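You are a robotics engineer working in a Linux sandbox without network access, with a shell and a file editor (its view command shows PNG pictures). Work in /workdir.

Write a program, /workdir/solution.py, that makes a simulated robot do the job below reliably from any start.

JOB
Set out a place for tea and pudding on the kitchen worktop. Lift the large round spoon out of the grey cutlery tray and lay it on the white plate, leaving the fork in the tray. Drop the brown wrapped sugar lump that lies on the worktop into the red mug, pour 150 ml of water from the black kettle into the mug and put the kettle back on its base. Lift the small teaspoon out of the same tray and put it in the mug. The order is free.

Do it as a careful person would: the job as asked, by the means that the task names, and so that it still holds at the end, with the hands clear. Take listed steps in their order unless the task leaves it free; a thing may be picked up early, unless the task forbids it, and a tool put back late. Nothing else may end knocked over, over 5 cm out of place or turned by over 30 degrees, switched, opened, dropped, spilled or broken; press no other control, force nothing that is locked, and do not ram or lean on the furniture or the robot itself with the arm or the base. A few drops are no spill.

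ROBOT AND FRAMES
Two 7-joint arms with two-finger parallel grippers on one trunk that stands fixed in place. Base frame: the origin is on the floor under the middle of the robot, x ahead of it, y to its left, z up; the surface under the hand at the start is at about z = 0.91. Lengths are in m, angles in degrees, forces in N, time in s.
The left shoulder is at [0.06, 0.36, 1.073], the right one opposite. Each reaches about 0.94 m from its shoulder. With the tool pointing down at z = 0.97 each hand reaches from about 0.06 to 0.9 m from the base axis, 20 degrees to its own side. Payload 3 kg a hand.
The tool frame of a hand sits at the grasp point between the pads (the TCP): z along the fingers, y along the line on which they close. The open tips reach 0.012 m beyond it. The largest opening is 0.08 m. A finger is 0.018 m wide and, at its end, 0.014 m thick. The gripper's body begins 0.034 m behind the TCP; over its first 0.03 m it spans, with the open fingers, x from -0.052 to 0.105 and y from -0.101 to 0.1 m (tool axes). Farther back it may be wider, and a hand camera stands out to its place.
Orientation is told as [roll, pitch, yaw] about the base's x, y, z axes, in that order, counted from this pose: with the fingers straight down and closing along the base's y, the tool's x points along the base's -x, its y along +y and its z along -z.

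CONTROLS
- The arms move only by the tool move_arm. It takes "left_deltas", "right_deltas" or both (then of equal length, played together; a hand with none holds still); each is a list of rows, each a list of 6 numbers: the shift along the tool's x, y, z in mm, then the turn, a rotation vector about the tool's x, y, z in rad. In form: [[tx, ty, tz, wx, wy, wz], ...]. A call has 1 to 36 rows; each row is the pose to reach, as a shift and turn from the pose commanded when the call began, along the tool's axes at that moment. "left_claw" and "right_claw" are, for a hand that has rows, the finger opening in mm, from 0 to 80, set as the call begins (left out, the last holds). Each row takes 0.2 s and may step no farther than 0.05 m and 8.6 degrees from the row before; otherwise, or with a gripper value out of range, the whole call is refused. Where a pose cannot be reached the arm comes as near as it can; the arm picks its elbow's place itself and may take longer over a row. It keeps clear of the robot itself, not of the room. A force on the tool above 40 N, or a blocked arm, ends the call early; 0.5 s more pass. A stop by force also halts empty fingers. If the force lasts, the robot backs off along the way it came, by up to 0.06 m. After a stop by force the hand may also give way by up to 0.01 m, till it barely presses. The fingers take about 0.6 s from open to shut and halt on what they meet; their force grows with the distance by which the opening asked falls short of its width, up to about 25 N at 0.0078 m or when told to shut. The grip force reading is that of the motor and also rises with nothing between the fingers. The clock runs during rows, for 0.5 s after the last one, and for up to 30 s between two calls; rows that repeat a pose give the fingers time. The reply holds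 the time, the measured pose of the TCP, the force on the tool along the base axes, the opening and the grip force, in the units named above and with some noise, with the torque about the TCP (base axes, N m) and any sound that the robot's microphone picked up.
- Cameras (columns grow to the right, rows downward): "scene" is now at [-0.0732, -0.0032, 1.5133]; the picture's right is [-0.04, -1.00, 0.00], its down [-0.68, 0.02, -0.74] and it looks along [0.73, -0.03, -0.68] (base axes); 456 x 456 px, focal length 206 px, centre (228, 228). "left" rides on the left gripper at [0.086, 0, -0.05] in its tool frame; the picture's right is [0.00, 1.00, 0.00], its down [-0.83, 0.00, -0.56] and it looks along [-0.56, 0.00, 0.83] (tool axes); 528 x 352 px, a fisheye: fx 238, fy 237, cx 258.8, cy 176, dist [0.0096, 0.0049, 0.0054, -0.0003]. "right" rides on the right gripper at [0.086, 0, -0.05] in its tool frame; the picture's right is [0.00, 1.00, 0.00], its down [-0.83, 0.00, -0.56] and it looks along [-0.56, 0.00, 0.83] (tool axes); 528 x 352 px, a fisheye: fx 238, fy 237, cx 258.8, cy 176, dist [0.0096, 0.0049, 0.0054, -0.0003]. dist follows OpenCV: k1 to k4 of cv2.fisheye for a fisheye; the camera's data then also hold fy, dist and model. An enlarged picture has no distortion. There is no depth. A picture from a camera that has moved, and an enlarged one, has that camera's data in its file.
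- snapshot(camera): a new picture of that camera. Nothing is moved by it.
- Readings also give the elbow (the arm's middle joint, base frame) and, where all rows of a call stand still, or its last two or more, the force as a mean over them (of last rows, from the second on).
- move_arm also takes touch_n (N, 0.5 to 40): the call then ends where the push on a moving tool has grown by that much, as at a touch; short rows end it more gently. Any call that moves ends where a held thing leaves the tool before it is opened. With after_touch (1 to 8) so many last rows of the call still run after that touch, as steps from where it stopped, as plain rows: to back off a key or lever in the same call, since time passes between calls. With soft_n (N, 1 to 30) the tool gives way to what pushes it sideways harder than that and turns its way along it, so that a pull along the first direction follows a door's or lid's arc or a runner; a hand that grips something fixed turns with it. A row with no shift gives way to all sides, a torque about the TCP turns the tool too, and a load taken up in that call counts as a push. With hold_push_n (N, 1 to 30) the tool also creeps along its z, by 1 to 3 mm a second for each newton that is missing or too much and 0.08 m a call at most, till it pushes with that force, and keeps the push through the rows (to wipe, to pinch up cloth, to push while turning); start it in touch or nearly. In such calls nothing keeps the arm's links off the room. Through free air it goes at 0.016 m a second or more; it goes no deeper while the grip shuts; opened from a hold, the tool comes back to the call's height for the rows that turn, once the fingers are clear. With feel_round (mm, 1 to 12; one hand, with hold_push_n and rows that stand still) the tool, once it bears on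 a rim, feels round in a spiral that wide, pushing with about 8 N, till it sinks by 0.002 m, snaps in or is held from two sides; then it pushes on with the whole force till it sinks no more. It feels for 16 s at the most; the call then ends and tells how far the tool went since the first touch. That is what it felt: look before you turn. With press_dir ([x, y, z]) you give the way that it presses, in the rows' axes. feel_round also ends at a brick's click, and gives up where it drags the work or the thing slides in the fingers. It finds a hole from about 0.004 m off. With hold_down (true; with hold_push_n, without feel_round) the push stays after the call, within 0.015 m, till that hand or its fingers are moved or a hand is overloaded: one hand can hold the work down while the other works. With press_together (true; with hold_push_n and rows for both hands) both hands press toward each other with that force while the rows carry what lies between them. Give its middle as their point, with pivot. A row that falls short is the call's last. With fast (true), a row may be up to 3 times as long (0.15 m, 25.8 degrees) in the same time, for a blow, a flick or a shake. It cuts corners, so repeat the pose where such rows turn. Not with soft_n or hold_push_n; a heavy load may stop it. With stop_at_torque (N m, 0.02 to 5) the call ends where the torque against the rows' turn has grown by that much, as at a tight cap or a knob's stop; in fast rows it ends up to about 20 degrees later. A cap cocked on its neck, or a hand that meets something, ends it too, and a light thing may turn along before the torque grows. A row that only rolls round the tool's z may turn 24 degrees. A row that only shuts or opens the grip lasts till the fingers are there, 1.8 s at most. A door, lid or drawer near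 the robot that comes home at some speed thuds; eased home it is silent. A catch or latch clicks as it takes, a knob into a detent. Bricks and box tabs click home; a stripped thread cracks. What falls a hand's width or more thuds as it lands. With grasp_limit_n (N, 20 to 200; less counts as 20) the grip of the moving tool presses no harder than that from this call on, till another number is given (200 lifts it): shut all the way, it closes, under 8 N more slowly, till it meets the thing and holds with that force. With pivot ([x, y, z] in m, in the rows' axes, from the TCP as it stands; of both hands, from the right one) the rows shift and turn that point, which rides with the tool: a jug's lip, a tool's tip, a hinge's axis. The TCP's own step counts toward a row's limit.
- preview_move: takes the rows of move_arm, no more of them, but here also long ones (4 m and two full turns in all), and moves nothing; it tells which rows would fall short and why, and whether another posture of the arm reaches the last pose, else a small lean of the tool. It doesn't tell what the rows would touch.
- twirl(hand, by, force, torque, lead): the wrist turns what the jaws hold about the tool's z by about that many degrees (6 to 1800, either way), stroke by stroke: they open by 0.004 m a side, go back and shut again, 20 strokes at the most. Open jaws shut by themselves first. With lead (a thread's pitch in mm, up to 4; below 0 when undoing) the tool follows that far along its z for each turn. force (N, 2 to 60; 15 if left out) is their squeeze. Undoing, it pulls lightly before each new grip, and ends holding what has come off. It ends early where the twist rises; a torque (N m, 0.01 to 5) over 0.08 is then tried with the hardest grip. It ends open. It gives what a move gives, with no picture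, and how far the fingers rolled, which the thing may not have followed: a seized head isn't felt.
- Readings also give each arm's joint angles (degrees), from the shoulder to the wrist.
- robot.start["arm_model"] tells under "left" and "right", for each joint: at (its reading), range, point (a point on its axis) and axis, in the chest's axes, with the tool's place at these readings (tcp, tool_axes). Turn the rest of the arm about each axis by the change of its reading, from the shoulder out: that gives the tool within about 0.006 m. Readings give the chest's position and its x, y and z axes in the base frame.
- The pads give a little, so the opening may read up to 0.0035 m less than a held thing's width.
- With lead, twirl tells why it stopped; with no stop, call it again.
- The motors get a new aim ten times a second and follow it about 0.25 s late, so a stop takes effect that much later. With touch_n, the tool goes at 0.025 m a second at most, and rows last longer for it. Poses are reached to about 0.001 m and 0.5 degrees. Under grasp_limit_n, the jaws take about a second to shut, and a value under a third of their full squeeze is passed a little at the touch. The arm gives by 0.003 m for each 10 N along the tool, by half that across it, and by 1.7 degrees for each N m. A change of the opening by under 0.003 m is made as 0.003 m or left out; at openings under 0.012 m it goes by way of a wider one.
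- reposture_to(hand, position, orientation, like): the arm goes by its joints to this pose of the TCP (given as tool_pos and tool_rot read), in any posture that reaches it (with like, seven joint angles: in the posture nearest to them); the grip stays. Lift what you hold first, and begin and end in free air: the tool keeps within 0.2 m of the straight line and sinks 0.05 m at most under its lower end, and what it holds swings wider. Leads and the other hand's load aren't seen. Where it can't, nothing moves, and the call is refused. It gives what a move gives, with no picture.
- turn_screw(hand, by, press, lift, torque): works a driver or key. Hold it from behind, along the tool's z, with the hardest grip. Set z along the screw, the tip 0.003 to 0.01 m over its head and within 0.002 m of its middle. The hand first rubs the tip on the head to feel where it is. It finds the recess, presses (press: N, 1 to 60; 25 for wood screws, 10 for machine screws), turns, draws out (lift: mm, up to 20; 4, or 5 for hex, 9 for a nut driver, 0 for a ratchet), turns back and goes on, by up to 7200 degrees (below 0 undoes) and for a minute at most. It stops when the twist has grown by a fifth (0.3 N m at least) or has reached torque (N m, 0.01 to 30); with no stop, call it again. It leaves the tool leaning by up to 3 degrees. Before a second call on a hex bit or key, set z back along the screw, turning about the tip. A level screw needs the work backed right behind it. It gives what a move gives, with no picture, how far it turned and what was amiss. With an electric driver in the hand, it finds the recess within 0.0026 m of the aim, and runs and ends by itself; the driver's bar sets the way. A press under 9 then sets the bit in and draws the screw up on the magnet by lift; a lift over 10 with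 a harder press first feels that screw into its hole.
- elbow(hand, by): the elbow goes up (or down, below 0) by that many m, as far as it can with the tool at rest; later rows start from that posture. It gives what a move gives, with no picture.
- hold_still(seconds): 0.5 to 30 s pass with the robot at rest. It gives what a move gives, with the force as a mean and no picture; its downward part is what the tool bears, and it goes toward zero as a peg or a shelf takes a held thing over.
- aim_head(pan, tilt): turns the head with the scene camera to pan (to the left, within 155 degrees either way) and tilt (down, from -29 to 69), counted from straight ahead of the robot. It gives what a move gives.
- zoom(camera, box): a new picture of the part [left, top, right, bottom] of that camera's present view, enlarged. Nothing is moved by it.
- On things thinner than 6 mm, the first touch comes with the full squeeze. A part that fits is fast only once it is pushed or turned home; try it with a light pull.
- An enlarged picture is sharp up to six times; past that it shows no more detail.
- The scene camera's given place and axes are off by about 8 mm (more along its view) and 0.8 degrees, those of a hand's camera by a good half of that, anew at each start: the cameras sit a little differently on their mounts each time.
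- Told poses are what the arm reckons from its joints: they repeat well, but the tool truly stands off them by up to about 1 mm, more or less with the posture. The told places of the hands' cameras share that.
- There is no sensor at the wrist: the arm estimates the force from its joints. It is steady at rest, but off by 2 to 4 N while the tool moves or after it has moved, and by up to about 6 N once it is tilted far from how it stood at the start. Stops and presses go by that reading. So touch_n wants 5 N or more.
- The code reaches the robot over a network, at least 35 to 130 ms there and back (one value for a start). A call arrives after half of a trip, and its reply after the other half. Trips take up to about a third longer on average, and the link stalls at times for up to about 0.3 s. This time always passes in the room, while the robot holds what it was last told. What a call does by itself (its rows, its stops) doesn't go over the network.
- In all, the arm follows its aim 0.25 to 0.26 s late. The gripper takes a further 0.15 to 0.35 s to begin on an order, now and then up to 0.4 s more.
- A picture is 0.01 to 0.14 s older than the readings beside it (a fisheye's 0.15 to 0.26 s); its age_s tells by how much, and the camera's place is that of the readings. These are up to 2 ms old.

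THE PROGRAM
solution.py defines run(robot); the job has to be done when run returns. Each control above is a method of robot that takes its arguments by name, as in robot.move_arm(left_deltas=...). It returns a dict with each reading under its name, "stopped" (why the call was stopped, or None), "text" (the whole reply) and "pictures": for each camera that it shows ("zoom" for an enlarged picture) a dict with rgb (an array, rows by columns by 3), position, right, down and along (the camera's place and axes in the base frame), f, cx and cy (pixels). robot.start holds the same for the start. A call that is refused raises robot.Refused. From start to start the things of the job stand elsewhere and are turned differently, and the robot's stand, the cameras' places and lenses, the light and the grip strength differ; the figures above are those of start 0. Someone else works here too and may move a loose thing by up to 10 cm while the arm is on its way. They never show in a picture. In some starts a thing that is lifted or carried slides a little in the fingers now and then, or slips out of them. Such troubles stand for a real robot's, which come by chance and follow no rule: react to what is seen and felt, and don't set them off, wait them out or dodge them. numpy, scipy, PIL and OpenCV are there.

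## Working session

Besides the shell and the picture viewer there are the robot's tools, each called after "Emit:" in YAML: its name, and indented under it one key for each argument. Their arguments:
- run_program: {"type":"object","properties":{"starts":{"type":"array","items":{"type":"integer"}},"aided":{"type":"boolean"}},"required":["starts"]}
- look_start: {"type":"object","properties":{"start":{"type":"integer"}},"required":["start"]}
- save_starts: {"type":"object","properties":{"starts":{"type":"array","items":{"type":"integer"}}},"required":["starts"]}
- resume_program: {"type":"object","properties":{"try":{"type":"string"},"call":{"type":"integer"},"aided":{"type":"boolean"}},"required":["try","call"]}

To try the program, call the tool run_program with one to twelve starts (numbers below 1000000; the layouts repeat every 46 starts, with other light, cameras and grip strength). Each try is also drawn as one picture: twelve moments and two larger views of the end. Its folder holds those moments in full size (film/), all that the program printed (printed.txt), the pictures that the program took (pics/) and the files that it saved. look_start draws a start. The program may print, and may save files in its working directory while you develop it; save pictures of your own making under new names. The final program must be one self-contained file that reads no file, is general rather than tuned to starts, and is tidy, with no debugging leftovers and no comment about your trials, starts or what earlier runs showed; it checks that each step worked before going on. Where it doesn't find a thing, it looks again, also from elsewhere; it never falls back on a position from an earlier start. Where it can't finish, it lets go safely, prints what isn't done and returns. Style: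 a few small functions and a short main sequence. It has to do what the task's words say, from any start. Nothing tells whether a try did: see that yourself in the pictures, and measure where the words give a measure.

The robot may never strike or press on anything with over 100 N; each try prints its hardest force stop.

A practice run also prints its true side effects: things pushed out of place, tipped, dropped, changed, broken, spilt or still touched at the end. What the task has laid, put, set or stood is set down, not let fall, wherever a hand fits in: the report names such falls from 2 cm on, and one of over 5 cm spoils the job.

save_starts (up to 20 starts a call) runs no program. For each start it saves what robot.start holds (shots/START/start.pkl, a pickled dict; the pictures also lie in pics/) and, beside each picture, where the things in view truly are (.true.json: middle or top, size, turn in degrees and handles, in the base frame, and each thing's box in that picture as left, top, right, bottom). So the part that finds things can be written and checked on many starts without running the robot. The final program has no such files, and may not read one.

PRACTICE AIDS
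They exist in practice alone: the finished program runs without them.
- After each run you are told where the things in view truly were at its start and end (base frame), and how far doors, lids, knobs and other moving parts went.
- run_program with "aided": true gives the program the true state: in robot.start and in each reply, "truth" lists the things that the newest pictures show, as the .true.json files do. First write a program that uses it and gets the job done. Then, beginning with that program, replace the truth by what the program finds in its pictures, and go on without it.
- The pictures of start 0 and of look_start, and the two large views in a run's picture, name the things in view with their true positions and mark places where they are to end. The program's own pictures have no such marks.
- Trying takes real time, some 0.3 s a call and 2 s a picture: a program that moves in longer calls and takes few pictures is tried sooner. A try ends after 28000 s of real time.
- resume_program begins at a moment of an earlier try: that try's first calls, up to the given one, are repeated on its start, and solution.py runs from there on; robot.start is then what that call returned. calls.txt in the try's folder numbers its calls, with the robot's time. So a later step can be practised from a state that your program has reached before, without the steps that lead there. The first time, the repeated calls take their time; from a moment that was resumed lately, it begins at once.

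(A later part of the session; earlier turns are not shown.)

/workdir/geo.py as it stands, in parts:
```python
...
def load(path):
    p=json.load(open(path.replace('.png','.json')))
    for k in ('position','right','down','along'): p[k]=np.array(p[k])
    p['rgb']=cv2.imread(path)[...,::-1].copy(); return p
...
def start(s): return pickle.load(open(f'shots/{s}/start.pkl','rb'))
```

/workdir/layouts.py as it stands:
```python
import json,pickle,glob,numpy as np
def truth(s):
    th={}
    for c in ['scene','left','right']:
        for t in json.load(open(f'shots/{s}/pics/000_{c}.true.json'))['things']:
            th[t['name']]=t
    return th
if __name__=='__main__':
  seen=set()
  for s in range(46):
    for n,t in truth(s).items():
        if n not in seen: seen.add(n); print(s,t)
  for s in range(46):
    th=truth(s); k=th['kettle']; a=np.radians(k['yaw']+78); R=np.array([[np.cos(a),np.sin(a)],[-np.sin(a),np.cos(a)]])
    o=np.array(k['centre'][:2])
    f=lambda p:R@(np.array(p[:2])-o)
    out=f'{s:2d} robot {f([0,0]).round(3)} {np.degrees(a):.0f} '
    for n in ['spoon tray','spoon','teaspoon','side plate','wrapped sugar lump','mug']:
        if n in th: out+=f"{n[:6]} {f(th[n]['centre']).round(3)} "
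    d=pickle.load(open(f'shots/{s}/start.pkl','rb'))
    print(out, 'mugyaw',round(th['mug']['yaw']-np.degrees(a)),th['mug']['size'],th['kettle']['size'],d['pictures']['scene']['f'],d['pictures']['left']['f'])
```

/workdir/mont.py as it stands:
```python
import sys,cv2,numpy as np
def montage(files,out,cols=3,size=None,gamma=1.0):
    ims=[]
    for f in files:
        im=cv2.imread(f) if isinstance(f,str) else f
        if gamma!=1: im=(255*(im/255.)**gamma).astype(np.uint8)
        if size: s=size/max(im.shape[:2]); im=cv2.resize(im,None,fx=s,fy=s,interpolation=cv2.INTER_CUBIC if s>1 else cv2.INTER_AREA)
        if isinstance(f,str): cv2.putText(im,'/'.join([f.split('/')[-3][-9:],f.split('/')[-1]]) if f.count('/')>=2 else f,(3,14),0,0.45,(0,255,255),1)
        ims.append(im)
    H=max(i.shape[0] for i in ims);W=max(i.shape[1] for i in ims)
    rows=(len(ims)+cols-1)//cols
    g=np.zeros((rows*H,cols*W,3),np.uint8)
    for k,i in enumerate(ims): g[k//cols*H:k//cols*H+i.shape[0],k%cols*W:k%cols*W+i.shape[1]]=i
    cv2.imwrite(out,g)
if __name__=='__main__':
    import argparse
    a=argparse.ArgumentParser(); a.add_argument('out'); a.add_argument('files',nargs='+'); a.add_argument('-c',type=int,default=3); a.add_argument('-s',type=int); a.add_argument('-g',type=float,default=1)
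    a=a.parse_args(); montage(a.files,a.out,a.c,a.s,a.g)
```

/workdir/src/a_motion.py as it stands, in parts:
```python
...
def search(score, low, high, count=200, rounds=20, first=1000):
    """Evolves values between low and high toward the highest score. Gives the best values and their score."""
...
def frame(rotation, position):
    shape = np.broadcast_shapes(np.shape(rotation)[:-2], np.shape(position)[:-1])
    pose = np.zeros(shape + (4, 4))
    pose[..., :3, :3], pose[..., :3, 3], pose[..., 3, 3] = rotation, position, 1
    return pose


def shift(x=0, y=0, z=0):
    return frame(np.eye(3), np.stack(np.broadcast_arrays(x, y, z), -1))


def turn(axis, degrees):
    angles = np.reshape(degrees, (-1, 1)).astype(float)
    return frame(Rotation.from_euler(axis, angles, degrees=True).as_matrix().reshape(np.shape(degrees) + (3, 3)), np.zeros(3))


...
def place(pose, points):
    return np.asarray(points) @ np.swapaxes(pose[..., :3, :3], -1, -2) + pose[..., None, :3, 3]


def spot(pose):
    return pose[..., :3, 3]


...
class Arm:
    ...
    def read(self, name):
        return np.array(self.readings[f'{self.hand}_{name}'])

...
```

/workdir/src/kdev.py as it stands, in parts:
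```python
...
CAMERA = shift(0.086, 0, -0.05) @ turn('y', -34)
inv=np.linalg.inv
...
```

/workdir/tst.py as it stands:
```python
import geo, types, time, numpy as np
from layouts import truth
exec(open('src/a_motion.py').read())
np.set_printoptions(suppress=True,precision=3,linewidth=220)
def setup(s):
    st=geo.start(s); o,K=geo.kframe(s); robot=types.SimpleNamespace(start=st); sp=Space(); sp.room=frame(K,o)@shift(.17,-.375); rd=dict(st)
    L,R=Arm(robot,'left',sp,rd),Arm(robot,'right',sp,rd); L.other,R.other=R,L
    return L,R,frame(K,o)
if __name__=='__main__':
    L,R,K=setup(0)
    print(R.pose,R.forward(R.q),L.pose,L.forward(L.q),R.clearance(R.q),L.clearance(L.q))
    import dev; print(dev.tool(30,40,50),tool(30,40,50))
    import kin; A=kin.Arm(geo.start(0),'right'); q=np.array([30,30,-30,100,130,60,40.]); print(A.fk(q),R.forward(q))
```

Emit:
run_program:
  starts: [24,12,3,6]
  aided: true

```text
start 24: the program ran to its end; ended at 84 s after 71 calls; force stops 0; side effects: none; picture: runs/019_start24/film.png
truly, at the start (base frame, m): spoon middle [0.55, 0.175, 0.917], turned 0.0 degrees; side plate middle [0.51, -0.01, 0.921], turned 0.0 degrees; wrapped sugar lump middle [0.647, -0.319, 0.916], turned 42.0 degrees; mug middle [0.499, -0.182, 0.956], turned -25.0 degrees; kettle middle [0.816, -0.114, 1.03], turned -78.0 degrees; teaspoon middle [0.55, 0.265, 0.917], turned 0.0 degrees; spoon tray middle [0.55, 0.23, 0.925], turned 90.0 degrees; fork middle [0.55, 0.315, 0.917], turned 0.0 degrees; kettle lid middle [0.811, -0.089, 1.136], turned to -0.0 degrees (shut 0.0, open 82.0)
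truly, at the end (base frame, m): spoon middle [0.55, 0.175, 0.917], turned 0.0 degrees; side plate middle [0.51, -0.01, 0.921], turned 0.0 degrees; wrapped sugar lump middle [0.647, -0.319, 0.916], turned 42.0 degrees; mug middle [0.499, -0.182, 0.956], turned -25.0 degrees; kettle middle [0.816, -0.114, 1.03], turned -78.0 degrees; teaspoon middle [0.55, 0.265, 0.917], turned 0.0 degrees; spoon tray middle [0.55, 0.23, 0.925], turned 90.0 degrees; fork middle [0.55, 0.315, 0.917], turned 0.0 degrees; kettle cord middle [0.897, 0.284, 0.945]; tap lever middle [0.773, 0.576, 1.064], turned to -0.0 degrees (shut 0.0, open 28.0); kettle lid middle [0.811, -0.089, 1.136], turned to -0.0 degrees (shut 0.0, open 82.0); kettle base middle [0.81, -0.085, 0.921], turned -78.0 degrees; kettle switch middle [0.73, -0.157, 0.948], turned to 0.0 degrees (shut 0.0, open 14.0)
truly, parts that move: kettle lid turns from 0 (shut) to 82 (open) degrees: -0 at the start, -0 to -0 on the way, -0 at the end; kettle switch turns from 0 (shut) to 14 (open) degrees: 0 at the start, 0 to 0 on the way, 0 at the end; cutlery drawer slides from 0 (shut) to 420 (open) mm: 0 at the start, 0 to 0 on the way, 0 at the end; dishwasher start key slides from 0 (shut) to 3 (open) mm: -0 at the start, -0 to -0 on the way, -0 at the end; portion drawer slides from 0 (shut) to 420 (open) mm: 0 at the start, 0 to 0 on the way, 0 at the end; tap lever turns from 0 (shut) to 28 (open) degrees: -0 at the start, -0 to -0 on the way, -0 at the end
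LOOK plate right 16.1 1.43 [15.  12.   0.   0.2]
LOOK plate right 19.4 1.44 [75.  10.2  0.   0.2]
LOOK plate right 25.6 1.43 [-75.7   1.4   0.    0.2]
LOOK plate right 33.1 1.42 [165.2   0.    0.    0.2]
LOOK kettle right 37.6 1.43 [-33.   81.5  65.2   0.3]
LOOK kettle right 45.0 1.42 [18.  70.8 -1.2  0.3]
LOOK kettle right 48.4 1.44 [39.7 72.7 -8.9  0.3]
LOOK kettle top right 54.0 1.43 [ 17.9  42.  -92.    0.3]
LOOK mug right 56.9 1.44 [97.7  0.  -0.   0.2]
LOOK sugar right 59.5 1.44 [87.3  7.8  0.   0.2]
LOOK spoon left 72.3 1.43 [-9.4  9.6  0.   0.2]
LOOK teaspoon left 75.2 1.45 [-1.3  6.   0.   0.2]
LOOK tray left 84.1 1.42 [190.   25.2   0.    0.2]

start 12: the program crashed; ended at 62 s after 54 calls; force stops 0; side effects: none; picture: runs/019_start12/film.png
truly, at the start (base frame, m): spoon middle [0.4, 0.125, 0.917], turned 0.0 degrees; side plate middle [0.311, -0.089, 0.921], turned -8.0 degrees; wrapped sugar lump middle [0.371, -0.448, 0.916], turned 84.0 degrees; mug middle [0.418, -0.273, 0.956], turned 32.0 degrees; kettle middle [0.666, -0.164, 1.03], turned -78.0 degrees; teaspoon middle [0.4, 0.215, 0.917], turned 0.0 degrees; kettle lid middle [0.661, -0.139, 1.136], turned to -0.0 degrees (shut 0.0, open 82.0); spoon tray middle [0.4, 0.18, 0.925], turned 90.0 degrees
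truly, at the end (base frame, m): spoon middle [0.4, 0.125, 0.917], turned 0.0 degrees; side plate middle [0.311, -0.089, 0.921], turned -8.0 degrees; wrapped sugar lump middle [0.371, -0.448, 0.916], turned 84.0 degrees; mug middle [0.418, -0.273, 0.956], turned 32.0 degrees; kettle middle [0.666, -0.164, 1.03], turned -78.0 degrees; teaspoon middle [0.4, 0.215, 0.917], turned 0.0 degrees; cutlery drawer middle [0.448, -0.24, 0.797], slid to 0.0 (shut 0.0, open 0.42); kettle switch middle [0.58, -0.207, 0.948], turned to 0.0 degrees (shut 0.0, open 14.0); portion drawer middle [0.443, -0.24, 0.673], slid to 0.0 (shut 0.0, open 0.42); kettle base middle [0.66, -0.135, 0.921], turned -78.0 degrees; kettle lid middle [0.661, -0.139, 1.136], turned to -0.0 degrees (shut 0.0, open 82.0)
truly, parts that move: kettle lid turns from 0 (shut) to 82 (open) degrees: -0 at the start, -0 to -0 on the way, -0 at the end; kettle switch turns from 0 (shut) to 14 (open) degrees: 0 at the start, 0 to 0 on the way, 0 at the end; cutlery drawer slides from 0 (shut) to 420 (open) mm: 0 at the start, 0 to 0 on the way, 0 at the end; dishwasher start key slides from 0 (shut) to 3 (open) mm: -0 at the start, -0 to -0 on the way, -0 at the end; portion drawer slides from 0 (shut) to 420 (open) mm: 0 at the start, 0 to 0 on the way, 0 at the end
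LOOK plate right 21.1 1.43 [11.3 11.7  0.   0.2]
LOOK plate right 24.1 1.44 [75.   6.9  0.   0.2]
LOOK plate right 29.2 1.43 [-75.5  10.7   0.    0.3]
LOOK plate right 36.5 1.41 [166.6  11.    0.    0.3]
LOOK kettle right 40.1 1.43 [-33.   72.7  78.1   0.3]
LOOK kettle right 47.6 1.42 [12.7 72.4 -4.5  0.3]
LOOK kettle right 50.6 1.44 [ 37.2  71.2 -19.5   0.3]
LOOK kettle top right 53.7 1.43 [  16.8   41.7 -104.8    0.3]
LOOK mug right 56.5 1.44 [106.3   0.   -0.1   0.2]
LOOK sugar right 60.3 1.38 [  6.7   8.  -37.7   0.2]
Traceback (most recent call last):
  File "solution.py", line 376, in run
    home(R)
    ~~~~^^^
  File "solution.py", line 361, in home
    def home(A): m,v,q=park(A); A.travel(q)
                                ~~~~~~~~^^^
  File "solution.py", line 302, in travel
    stopped = self.note(self.robot.reposture_to(hand=self.hand, position=spot(pose).tolist(),
                        ~~~~~~~~~~~~~~~~~~~~~~~^^^^^^^^^^^^^^^^^^^^^^^^^^^^^^^^^^^^^^^^^^^^^^
Refused: it found no way there; nothing moved

start 3: the program crashed; ended at 5 s after 3 calls; force stops 0; side effects: none; picture: runs/019_start3/film.png
truly, at the start (base frame, m): spoon middle [0.6, 0.325, 0.917], turned 0.0 degrees; side plate middle [0.632, 0.149, 0.921], turned 86.0 degrees; wrapped sugar lump middle [0.604, -0.182, 0.916], turned -59.0 degrees; mug middle [0.697, -0.254, 0.956], turned -117.0 degrees; kettle middle [0.866, 0.036, 1.03], turned -78.0 degrees; teaspoon middle [0.6, 0.415, 0.917], turned 0.0 degrees; spoon tray middle [0.6, 0.38, 0.925], turned 90.0 degrees; kettle lid middle [0.861, 0.061, 1.136], turned to -0.0 degrees (shut 0.0, open 82.0); fork middle [0.6, 0.465, 0.917], turned 0.0 degrees; kettle switch middle [0.78, -0.007, 0.948], turned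 to 0.0 degrees (shut 0.0, open 14.0)
truly, at the end (base frame, m): spoon middle [0.6, 0.325, 0.917], turned 0.0 degrees; side plate middle [0.632, 0.149, 0.921], turned 86.0 degrees; wrapped sugar lump middle [0.604, -0.182, 0.916], turned -59.0 degrees; mug middle [0.697, -0.254, 0.956], turned -117.0 degrees; kettle middle [0.866, 0.036, 1.03], turned -78.0 degrees; teaspoon middle [0.6, 0.415, 0.917], turned 0.0 degrees; kettle switch middle [0.78, -0.007, 0.948], turned to 0.0 degrees (shut 0.0, open 14.0); kettle lid middle [0.861, 0.061, 1.136], turned to -0.0 degrees (shut 0.0, open 82.0)
truly, parts that move: kettle lid turns from 0 (shut) to 82 (open) degrees: -0 at the start, -0 to -0 on the way, -0 at the end; kettle switch turns from 0 (shut) to 14 (open) degrees: 0 at the start, 0 to 0 on the way, 0 at the end
Traceback (most recent call last):
  File "solution.py", line 366, in run
    home(L); home(R)
             ~~~~^^^
  File "solution.py", line 361, in home
    def home(A): m,v,q=park(A); A.travel(q)
                                ~~~~~~~~^^^
  File "solution.py", line 302, in travel
    stopped = self.note(self.robot.reposture_to(hand=self.hand, position=spot(pose).tolist(),
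                        ~~~~~~~~~~~~~~~~~~~~~~~^^^^^^^^^^^^^^^^^^^^^^^^^^^^^^^^^^^^^^^^^^^^^^
Refused: it found no way there; nothing moved

start 6: the program ran to its end; ended at 85 s after 69 calls; force stops 0; side effects: none; picture: runs/019_start6/film.png
truly, at the start (base frame, m): spoon middle [0.407, 0.583, 0.917], turned 45.0 degrees; side plate middle [0.506, 0.411, 0.921], turned 54.0 degrees; wrapped sugar lump middle [0.861, 0.208, 0.916], turned 156.0 degrees; mug middle [0.705, 0.114, 0.956], turned 129.0 degrees; kettle middle [0.799, 0.567, 1.03], turned -33.0 degrees; teaspoon middle [0.343, 0.647, 0.917], turned 45.0 degrees; spoon tray middle [0.368, 0.622, 0.925], turned 135.0 degrees; fork middle [0.308, 0.682, 0.917], turned 45.0 degrees; kettle lid middle [0.777, 0.581, 1.136], turned to -0.0 degrees (shut 0.0, open 82.0)
truly, at the end (base frame, m): spoon middle [0.407, 0.583, 0.917], turned 45.0 degrees; side plate middle [0.506, 0.411, 0.921], turned 54.0 degrees; wrapped sugar lump middle [0.861, 0.208, 0.916], turned 156.0 degrees; mug middle [0.705, 0.114, 0.956], turned 129.0 degrees; kettle middle [0.799, 0.567, 1.03], turned -33.0 degrees; kettle base top [0.774, 0.583, 0.927], turned 45.0 degrees; teaspoon middle [0.343, 0.647, 0.917], turned 45.0 degrees; spoon tray middle [0.368, 0.622, 0.925], turned 135.0 degrees; fork middle [0.308, 0.682, 0.917], turned 45.0 degrees; kettle cord middle [0.575, 0.906, 0.945]; kettle lid middle [0.777, 0.581, 1.136], turned to -0.0 degrees (shut 0.0, open 82.0); sink plug middle [0.431, 1.011, 0.925], turned 45.0 degrees; kettle base middle [0.774, 0.583, 0.921], turned -33.0 degrees; kettle switch middle [0.768, 0.476, 0.948], turned to 0.0 degrees (shut 0.0, open 14.0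)
truly, parts that move: kettle lid turns from 0 (shut) to 82 (open) degrees: -0 at the start, -0 to -0 on the way, -0 at the end; dishwasher power key slides from 0 (shut) to 3 (open) mm: -0 at the start, -0 to -0 on the way, -0 at the end; dishwasher eco key slides from 0 (shut) to 3 (open) mm: -0 at the start, -0 to -0 on the way, -0 at the end; dishwasher quick key slides from 0 (shut) to 3 (open) mm: -0 at the start, -0 to -0 on the way, -0 at the end; dishwasher rinse key slides from 0 (shut) to 3 (open) mm: -0 at the start, -0 to -0 on the way, -0 at the end; dishwasher start key slides from 0 (shut) to 3 (open) mm: -0 at the start, -0 to -0 on the way, -0 at the end; kettle switch turns from 0 (shut) to 14 (open) degrees: 0 at the start, 0 to 0 on the way, 0 at the end; cutlery drawer slides from 0 (shut) to 420 (open) mm: 0 at the start, 0 to 0 on the way, 0 at the end
LOOK plate left 12.9 1.43 [30.  12.   0.   0.2]
LOOK plate left 16.4 1.44 [120.1   0.3   0.    0.3]
LOOK plate left 21.8 1.43 [-31.2  11.8   0.    0.2]
LOOK plate left 25.2 1.44 [239.9   0.6   0.    0.2]
LOOK kettle left 29.9 1.43 [14.  79.4 -0.3  0.3]
LOOK kettle left 34.5 1.44 [47.3 70.  -2.1  0.3]
LOOK kettle left 39.8 1.43 [92.6 81.2 -3.4  0.3]
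LOOK kettle top left 47.2 1.42 [46.5 42.6 96.6  0.3]
LOOK mug right 61.2 1.42 [172.3   0.1  -5.    0.2]
LOOK sugar no 1.198951342369951
LOOK spoon left 73.3 1.43 [35.1  9.7  0.   0.2]
LOOK teaspoon left 76.3 1.45 [45.9  8.4  0.   0.2]
LOOK tray left 85.1 1.43 [235.   25.    0.    0.2]
```

```bash
cd /workdir && cat runs/019_start3/calls.txt | cut -c1-330; tail -2 runs/019_start12/calls.txt | cut -c1-330; python3 mont.py mine/m.png runs/019_start24/pics/*zoom.png -c 5 -s 380
```

```text
1 2.0 s reposture_to
2 4.1 s reposture_to
52 60.3 s snapshot
53 60.4 s zoom
```

View /workdir/mine/m.png

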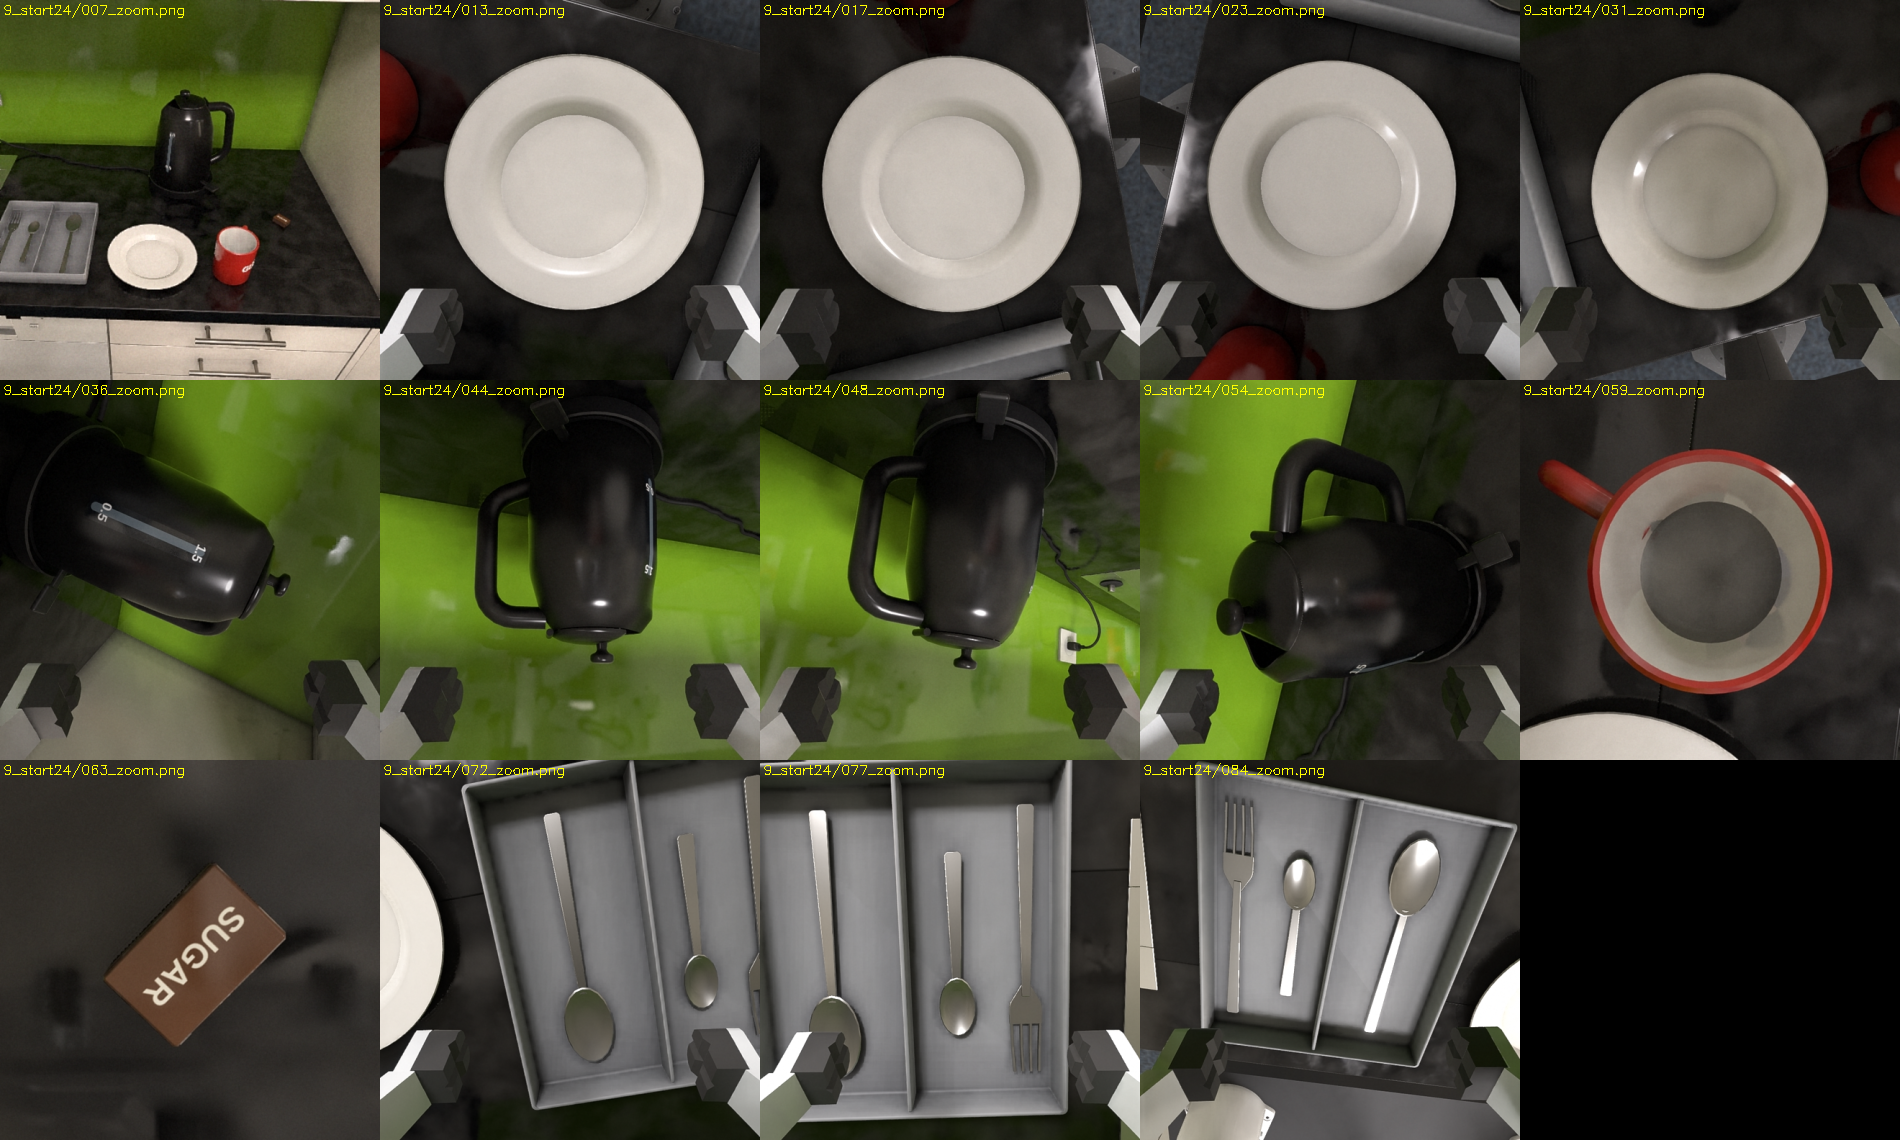

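```bash
cd /workdir && cat > src/b_vision.py <<'EOF'


# ---------------------------------------------------------------- pictures

class Picture:
    """A picture with its camera, and the colour features that tell the things apart."""

    def __init__(self, data, correction=np.eye(4)):
        axes = Rotation.from_matrix(np.transpose([data['right'], data['down'], data['along']])).as_matrix()
        self.camera = frame(axes, data['position']) @ correction
        self.focus, self.centre = np.array([data['f'], data.get('fy', data['f'])]), np.array([data['cx'], data['cy']])
        self.dist = data.get('dist') if data.get('model') == 'fisheye' else None
        self.rgb = cv2.GaussianBlur(np.float32(data['rgb']), (0, 0), 0.7)
        r, g, b = np.moveaxis(self.rgb, -1, 0)
        self.light = np.log(g + 12)
        self.red = np.clip((r - 1.5 * g) / (r + 40) * 2.5, 0, 1)
        self.green = np.clip((g - np.maximum(b * 1.3, r)) / (g + 20) * 5, 0, 1)
        self.brown = np.clip(np.minimum(r - 1.25 * b, np.minimum(2 * (r - 1.12 * g), 2 * (g - 0.42 * r))) / (r + 30) * 5, 0, 1)

    def project(self, points):
        local = (points - spot(self.camera)) @ self.camera[:3, :3]
        aside = np.linalg.norm(local[..., :2], axis=-1, keepdims=True) + 1e-9
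        angle = np.arctan2(aside, local[..., 2:])
        radius = np.tan(np.minimum(angle, 1.5)) if self.dist is None else angle * np.polyval([*self.dist[::-1], 1], angle ** 2)
        return self.centre + self.focus * local[..., :2] / aside * radius

    def sample(self, image, points):
        """The image's values at points of the room; NaN out of view."""
        pixels = np.float32(self.project(points))
        flat = pixels.reshape(-1, pixels.shape[-2], 2)
        values = cv2.remap(image, flat, None, cv2.INTER_LINEAR, borderValue=(np.nan,) * 4)
        return values.reshape(pixels.shape[:-1] + image.shape[2:])

    def contrast(self, image, poses, outline, depth, cap=1):
        """By how much the image is higher just inside an outline than just outside, for each pose of the outline."""
        points, normals = outline
        offsets = np.array([1, 0.4, 0.15])[:, None, None] * depth * normals
        inner, outer = (self.sample(image, place(poses, (points + side * offsets).reshape(-1, 3))) for side in (-1, 1))
        step = inner - outer if image.ndim == 2 else np.linalg.norm(inner - outer, axis=-1)
        return np.nan_to_num(np.tanh(step / cap)).mean(-1)


def ring(radius, z, count=48):
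    normals = turn('z', np.arange(count) * 360 / count)[:, :3, 0]
    return normals * radius + (0, 0, z), normals
EOF
cat > vt.py <<'EOF'
from tst import *
import glob,pickle,json,sys
exec(open('src/b_vision.py').read()); exec(open('src/kdev.py').read())
def pic(f,c=np.eye(4)): return Picture(geo.load(f),c)
def draw(p,pts,im=None,col=(0,255,255),s=2):
    if im is None: im=cv2.resize(np.uint8(255*(p.rgb[...,::-1]/255)**.7),None,fx=s,fy=s,interpolation=cv2.INTER_CUBIC)
    for u in (p.project(np.reshape(pts,(-1,3)))+.5)*s-.5:
        if np.abs(u).max()<5000: cv2.circle(im,tuple(np.int32(u*16)),14,col,-1,cv2.LINE_AA,4)
    return im
EOF
cat > t3.py <<'EOF'
from vt import *
np.set_printoptions(precision=2)
for s,c in ((24,(.51,-.01)),(12,(.311,-.089)),(6,(.506,.411))):
    fs=sorted(glob.glob(f'runs/019_start{s}/pics/*zoom.png'))[1:5]; A=[];B=[]
    for f in fs:
      for g in (f,):
        p=pic(g); t=time.time(); c3=np.array([*c,.931])
        v,m=search(lambda v:p.contrast(p.light,shift(*v.T),ring(.095,0),.004),c3-.02,c3+.02,100,25,300)
        R=p.camera[:3,:3]; print(s,(v-c3)*1000,'cam',(v-c3)@R*1000,(c3-spot(p.camera))@R*1000,round(m,3),round(time.time()-t,2))
EOF
python3 t3.py; grep -n plate shots/24/pics/000_scene.true.json | head -2; python3 -c "
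from layouts import truth
for n,t in truth(24).items(): print(t)" | cut -c1-420
```

```text
24 [-0.82  0.94 -4.53] cam [ 1.13 -1.5   4.3 ] [ -0.82   0.2  210.64] 0.905 0.07
24 [-0.41  0.68 -4.44] cam [ 0.57 -0.26  4.47] [  0.85  -0.82 211.31] 0.897 0.07
24 [-0.7   2.66 -4.61] cam [-0.02 -2.87  4.53] [ -0.14   1.48 219.31] 0.886 0.07
24 [ 0.9   0.69 -4.85] cam [-0.88 -0.71  4.85] [  2.07  -1.31 230.59] 0.861 0.08
12 [-7.29  3.42 -5.54] cam [ 4.79 -7.48  4.07] [ -0.59   1.41 237.31] 0.842 0.07
12 [-5.42 -3.51 -5.16] cam [ 4.28 -5.43  4.54] [ -1.95  -0.8  238.96] 0.827 0.07
12 [ 1.32  7.7  -5.52] cam [ 3.23 -8.04  4.05] [  1.61   1.67 248.14] 0.812 0.07
12 [ 4.06 -3.45 -6.34] cam [ 2.4  -5.92  5.27] [  0.68  -1.07 246.38] 0.763 0.07
6 [-2.23  2.49 -3.33] cam [ 3.27 -1.38  3.1 ] [ -0.61   0.34 214.68] 0.865 0.07
6 [-1.72 -1.38 -3.27] cam [ 2.17 -0.37  3.27] [ -0.09  -2.07 247.79] 0.862 0.07
6 [ 0.38  3.11 -3.5 ] cam [ 2.88 -1.98  3.14] [  0.44   1.36 211.07] 0.858 0.07
6 [ 2.54  0.74 -3.75] cam [ 1.82 -1.95  3.73] [  0.75   0.39 239.12] 0.834 0.07
1:{"time_s": 0.0, "things": [{"name": "spoon", "centre": [0.55, 0.175, 0.917], "size": [0.19, 0.034, 0.006], "yaw": 0.0, "tilt": 0, "foot_top_z": [0.914, 0.92], "box": [182, 223, 196, 257]}, {"name": "side plate", "centre": [0.51, -0.01, 0.921], "size": [0.19, 0.19, 0.022], "yaw": 0.0, "tilt": 0, "foot_top_z": [0.91, 0.932], "box": [210, 229, 262, 266]}, {"name": "wrapped sugar lump", "centre": [0.647, -0.319, 0.916], "size": [0.034, 0.022, 0.012], "yaw": 42.0, "tilt": 0, "foot_top_z": [0.91, 0.922], "box": [306, 223, 316, 231]}, {"name": "mug", "centre": [0.499, -0.182, 0.956], "size": [0.117, 0.078, 0.092], "yaw": -25.0, "tilt": 0, "foot_top_z": [0.91, 1.002], "handles": [[0.546, -0.203, 0.962]], "box": [271, 230, 298, 264]}, {"name":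 "kettle", "centre": [0.816, -0.114, 1.03], "size": [0.206, 0.148, 0.208], "yaw": -78.0, "tilt": 0, "foot_top_z": [0.926, 1.134], "handles": [[0.834, -0.199, 1.049]], "box": [237, 156, 284, 210]}, {"name": "teaspoon", "centre": [0.55, 0.265, 0.917], "size": [0.13, 0.023, 0.006], "yaw": 0.0, "tilt": 0, "foot_top_z": [0.914, 0.92], "box": [159, 227, 171, 251]}, {"name": "spoon tray", "centre": [0.55, 0.23, 0.925], "size": [0.215, 0.23, 0.03], "yaw": 90.0, "tilt": 0, "foot_top_z": [0.91, 0.94], "box": [135, 215, 205, 264]}, {"name": "fork", "centre": [0.55, 0.315, 0.917], "size": [0.19, 0.022, 0.006], "yaw": 0.0, "tilt": 0, "foot_top_z": [0.914, 0.92], "box": [143, 222, 161, 256]}, {"name": "kettle lid", "centre": [0.811, -0.089, 1.136], "handles": [[0.808, -0.076, 1.158]], "moves": "turns", "axis": [0.98, 0.21, 0.0], "pivot": [0.819, -0.129, 1.135], "now": -0.0, "shut_open": [0.0, 82.0], "box": [249, 151, 269, 163]}]}
{'name': 'spoon', 'centre': [0.55, 0.175, 0.917], 'size': [0.19, 0.034, 0.006], 'yaw': 0.0, 'tilt': 0, 'foot_top_z': [0.914, 0.92], 'box': [417, 87, 455, 163]}
{'name': 'side plate', 'centre': [0.51, -0.01, 0.921], 'size': [0.19, 0.19, 0.022], 'yaw': 0.0, 'tilt': 0, 'foot_top_z': [0.91, 0.932], 'box': [331, 56, 422, 152]}
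{'name': 'wrapped sugar lump', 'centre': [0.647, -0.319, 0.916], 'size': [0.034, 0.022, 0.012], 'yaw': 42.0, 'tilt': 0, 'foot_top_z': [0.91, 0.922], 'box': [222, 155, 240, 171]}
{'name': 'mug', 'centre': [0.499, -0.182, 0.956], 'size': [0.117, 0.078, 0.092], 'yaw': -25.0, 'tilt': 0, 'foot_top_z': [0.91, 1.002], 'handles': [[0.546, -0.203, 0.962]], 'box': [282, 68, 337, 135]}
{'name': 'kettle', 'centre': [0.816, -0.114, 1.03], 'size': [0.206, 0.148, 0.208], 'yaw': -78.0, 'tilt': 0, 'foot_top_z': [0.926, 1.134], 'handles': [[0.834, -0.199, 1.049]], 'box': [279, 195, 367, 293]}
{'name': 'teaspoon', 'centre': [0.55, 0.265, 0.917], 'size': [0.13, 0.023, 0.006], 'yaw': 0.0, 'tilt': 0, 'foot_top_z': [0.914, 0.92], 'box': [447, 104, 473, 155]}
{'name': 'spoon tray', 'centre': [0.55, 0.23, 0.925], 'size': [0.215, 0.23, 0.03], 'yaw': 90.0, 'tilt': 0, 'foot_top_z': [0.91, 0.94], 'box': [399, 73, 501, 174]}
{'name': 'fork', 'centre': [0.55, 0.315, 0.917], 'size': [0.19, 0.022, 0.006], 'yaw': 0.0, 'tilt': 0, 'foot_top_z': [0.914, 0.92], 'box': [452, 93, 489, 164]}
{'name': 'kettle lid', 'centre': [0.811, -0.089, 1.136], 'handles': [[0.808, -0.076, 1.158]], 'moves': 'turns', 'axis': [0.98, 0.21, 0.0], 'pivot': [0.819, -0.129, 1.135], 'now': -0.0, 'shut_open': [0.0, 82.0], 'box': [320, 274, 360, 302]}
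```

```bash
cd /workdir && cat > t4.py <<'EOF'
from vt import *
import mont
ims=[]
for s in (0,3,7,12,21,24,33,38,41,45):
    p=geo.load(f'shots/{s}/pics/000_right.png'); im=p['rgb'][190:352,50:470,::-1]
    ims.append(cv2.resize(np.uint8(255*(im/255)**.7),None,fx=2.2,fy=2.2,interpolation=cv2.INTER_CUBIC)); print(s,p['f'],p['fy'],p['cx'],p['cy'],p['dist'])
mont.montage(ims,'mine/m.png',2)
EOF
python3 t4.py
```

```text
0 238.0 237.0 258.8 176.0 [0.0096, 0.0049, 0.0054, -0.0003]
3 238.0 237.0 258.8 176.0 [0.0096, 0.0049, 0.0054, -0.0003]
7 238.0 237.0 258.8 176.0 [0.0096, 0.0049, 0.0054, -0.0003]
12 238.0 237.0 258.8 176.0 [0.0096, 0.0049, 0.0054, -0.0003]
21 238.0 237.0 258.8 176.0 [0.0096, 0.0049, 0.0054, -0.0003]
24 238.0 237.0 258.8 176.0 [0.0096, 0.0049, 0.0054, -0.0003]
33 238.0 237.0 258.8 176.0 [0.0096, 0.0049, 0.0054, -0.0003]
38 238.0 237.0 258.8 176.0 [0.0096, 0.0049, 0.0054, -0.0003]
41 238.0 237.0 258.8 176.0 [0.0096, 0.0049, 0.0054, -0.0003]
45 238.0 237.0 258.8 176.0 [0.0096, 0.0049, 0.0054, -0.0003]
```

View /workdir/mine/m.png

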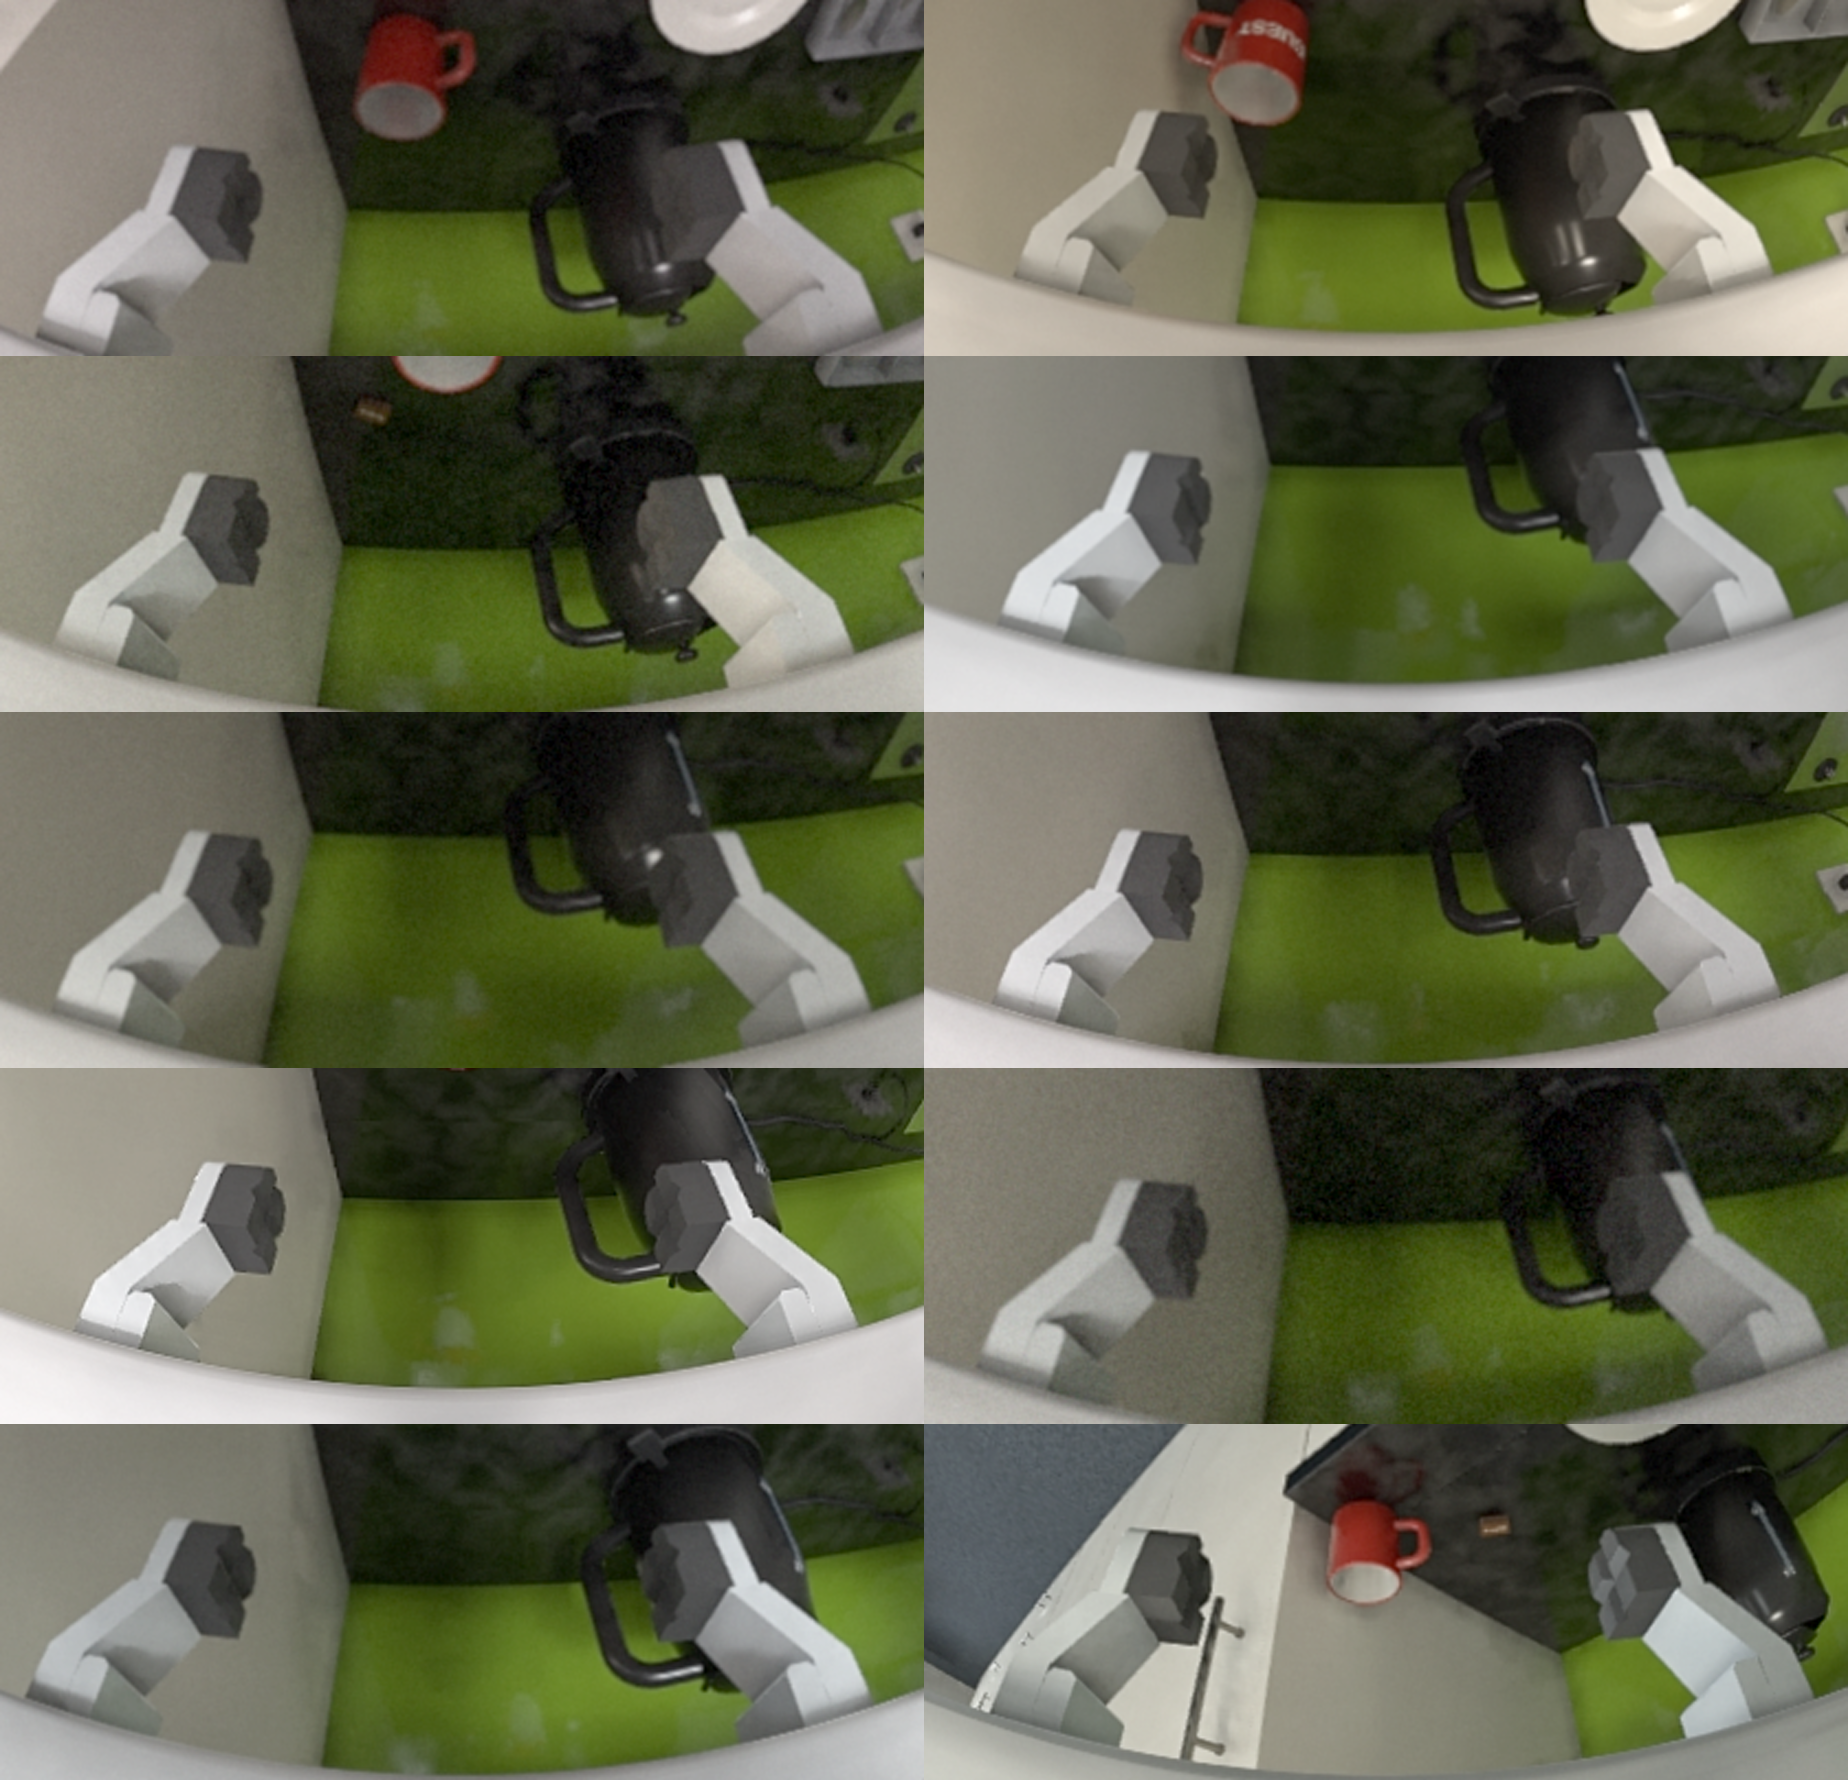

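```bash
cd /workdir && cat >> src/b_vision.py <<'EOF'


def edges(*corners, normal, count=8):
    """An outline along straight edges, with one outward normal for each edge or for all."""
    corners, share = np.array(corners, float), (np.arange(count)[:, None] + 0.5) / count
    points = corners[:-1, None] + np.diff(corners, axis=0)[:, None] * share
    return points.reshape(-1, 3), np.broadcast_to(np.reshape(normal, (-1, 1, 3)), points.shape).reshape(-1, 3)


def joined(*outlines):
    return tuple(np.concatenate(parts) for parts in zip(*outlines))
EOF
cat > t5.py <<'EOF'
from vt import *
np.set_printoptions(precision=2)
X,Y,Z=.009,.0513,-.0056
PADS=joined(*[edges((X,s*Y,.011),(X,s*Y,Z),(-X,s*Y,Z),normal=[(0,s,0),(0,0,-1)]) for s in (-1,1)])
out=[]
for s in range(46):
    L,R,K=setup(s); c=np.array(truth(s)['side plate']['centre']); c[2]=.932
    for A in (L,R):
        p=Picture(A.robot.start['pictures'][A.hand]); cam=p.camera
        err=lambda v: shift(*v.T[:3])@turn('z',v.T[3])
        v,m=search(lambda v:p.contrast(-p.light,cam@inv(err(v))@inv(cam)@A.pose,PADS,.002,.5),[-.012]*3+[-1.5],[.012]*3+[1.5],150,30,1500)
        r=[]
        for pp in (p,Picture(A.robot.start['pictures'][A.hand],err(v))):
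            w,m2=search(lambda w:pp.contrast(pp.light,shift(*w.T[:2],.931),ring(w_r,0),.006),c[:2]-.02,c[:2]+.02,100,15,300) if (w_r:=.0935) else 0
            r+=list((np.append(w,.932)-c)@cam[:3,:3]*1000)[:2]
        out.append([s,A is R,*(v[:3]*1000),v[3],m,*r,m2,np.linalg.norm(c-spot(cam))])
out=np.array(out); ok=(out[:,11]>.75)&(out[:,12]<.55); print(ok.sum()); print(out[ok].mean(0)); print(out[ok].std(0)); print(np.sort(out[:,6])[:10]); print(out[[49,25,12]])
print(inv(A.pose)@cam,CAMERA)
EOF
python3 t5.py
```

```text
0
[nan nan nan nan nan nan nan nan nan nan nan nan nan]
[nan nan nan nan nan nan nan nan nan nan nan nan nan]
[0.46 0.53 0.54 0.54 0.62 0.77 0.78 0.8  0.8  0.8 ]
[[24.    1.   -0.74 -1.27 -6.84  0.64  0.84 -4.61 -6.06 -0.85 -7.39  0.61  0.51]
 [12.    1.   -3.23  4.   -7.02  0.03  0.82 -0.85 -8.55 -0.47 -8.61  0.54  0.52]
 [ 6.    0.   -2.64  0.07 -6.92  0.33  0.77  3.44 -4.05  0.3  -5.4   0.54  0.42]]
[[ 0.   -0.83 -0.56  0.09]
 [ 1.   -0.    0.    0.  ]
 [-0.   -0.56  0.83 -0.05]
 [ 0.    0.    0.    1.  ]] [[ 0.83  0.   -0.56  0.09]
 [ 0.    1.    0.    0.  ]
 [ 0.56  0.    0.83 -0.05]
 [ 0.    0.    0.    1.  ]]/workdir/t5.py:17: RuntimeWarning: Mean of empty slice.
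  out=np.array(out); ok=(out[:,11]>.75)&(out[:,12]<.55); print(ok.sum()); print(out[ok].mean(0)); print(out[ok].std(0)); print(np.sort(out[:,6])[:10]); print(out[[49,25,12]])
numpy/_core/_methods.py:136: RuntimeWarning: invalid value encountered in divide
  ret = um.true_divide(
numpy/_core/_methods.py:222: RuntimeWarning: Degrees of freedom <= 0 for slice
  ret = _var(a, axis=axis, dtype=dtype, out=out, ddof=ddof,
numpy/_core/_methods.py:180: RuntimeWarning: invalid value encountered in divide
  arrmean = um.true_divide(arrmean, div, out=arrmean,
numpy/_core/_methods.py:211: RuntimeWarning: invalid value encountered in divide
  ret = um.true_divide(
```

```bash
cd /workdir && sed -i 's/X,Y,Z=.009,.0513,-.0056/X,Y,Z=.009,float(sys.argv[1]),float(sys.argv[2])/; s/ok=(out\[:,11\]>.75)&(out\[:,12\]<.55)/ok=(out[:,11]>.45)\&(out[:,12]<.6)\&(abs(out[:,7:9]).max(1)<18)/; /^print(inv/d' t5.py && python3 t5.py .0482 -.0056 & cd /workdir; sleep 1; python3 t5.py .048 -.0068 > mine/o2.txt; wait; cat mine/o2.txt
```

```text
91
[22.68  0.49 -0.14  1.11  0.77 -0.04  0.81 -1.27 -2.12 -1.44 -1.24  0.65  0.48]
[13.23  0.5   3.29  2.87  4.46  0.45  0.04  4.95  3.69  3.14  2.64  0.06  0.04]
[0.51 0.61 0.73 0.74 0.75 0.75 0.76 0.78 0.79 0.79]
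[[24.    1.   -0.8   1.27 -1.58  0.58  0.82 -4.61 -6.06 -2.41 -3.73  0.67  0.51]
 [12.    1.   -3.28  6.2  -1.67 -0.25  0.8  -0.85 -8.55 -3.12 -5.73  0.61  0.52]
 [ 6.    0.   -2.47  2.22 -1.57  0.36  0.75  3.44 -4.05  1.   -2.53  0.6   0.42]]
91
[22.68  0.49  0.03  2.04  0.29 -0.02  0.79 -1.27 -2.12 -1.15 -0.13  0.62  0.48]
[13.23  0.5   3.05  2.82  4.7   0.41  0.05  4.95  3.69  2.39  2.3   0.06  0.04]
[0.51 0.54 0.73 0.73 0.74 0.76 0.76 0.76 0.76 0.76]
[[24.    1.   -0.77  1.96 -2.24  0.61  0.8  -4.61 -6.06 -1.81 -3.44  0.65  0.51]
 [12.    1.   -3.04  6.94 -2.34  0.11  0.78 -0.85 -8.55 -0.78 -4.12  0.57  0.52]
 [ 6.    0.   -2.53  3.21 -2.26  0.27  0.73  3.44 -4.05  0.67 -1.87  0.58  0.42]]
```

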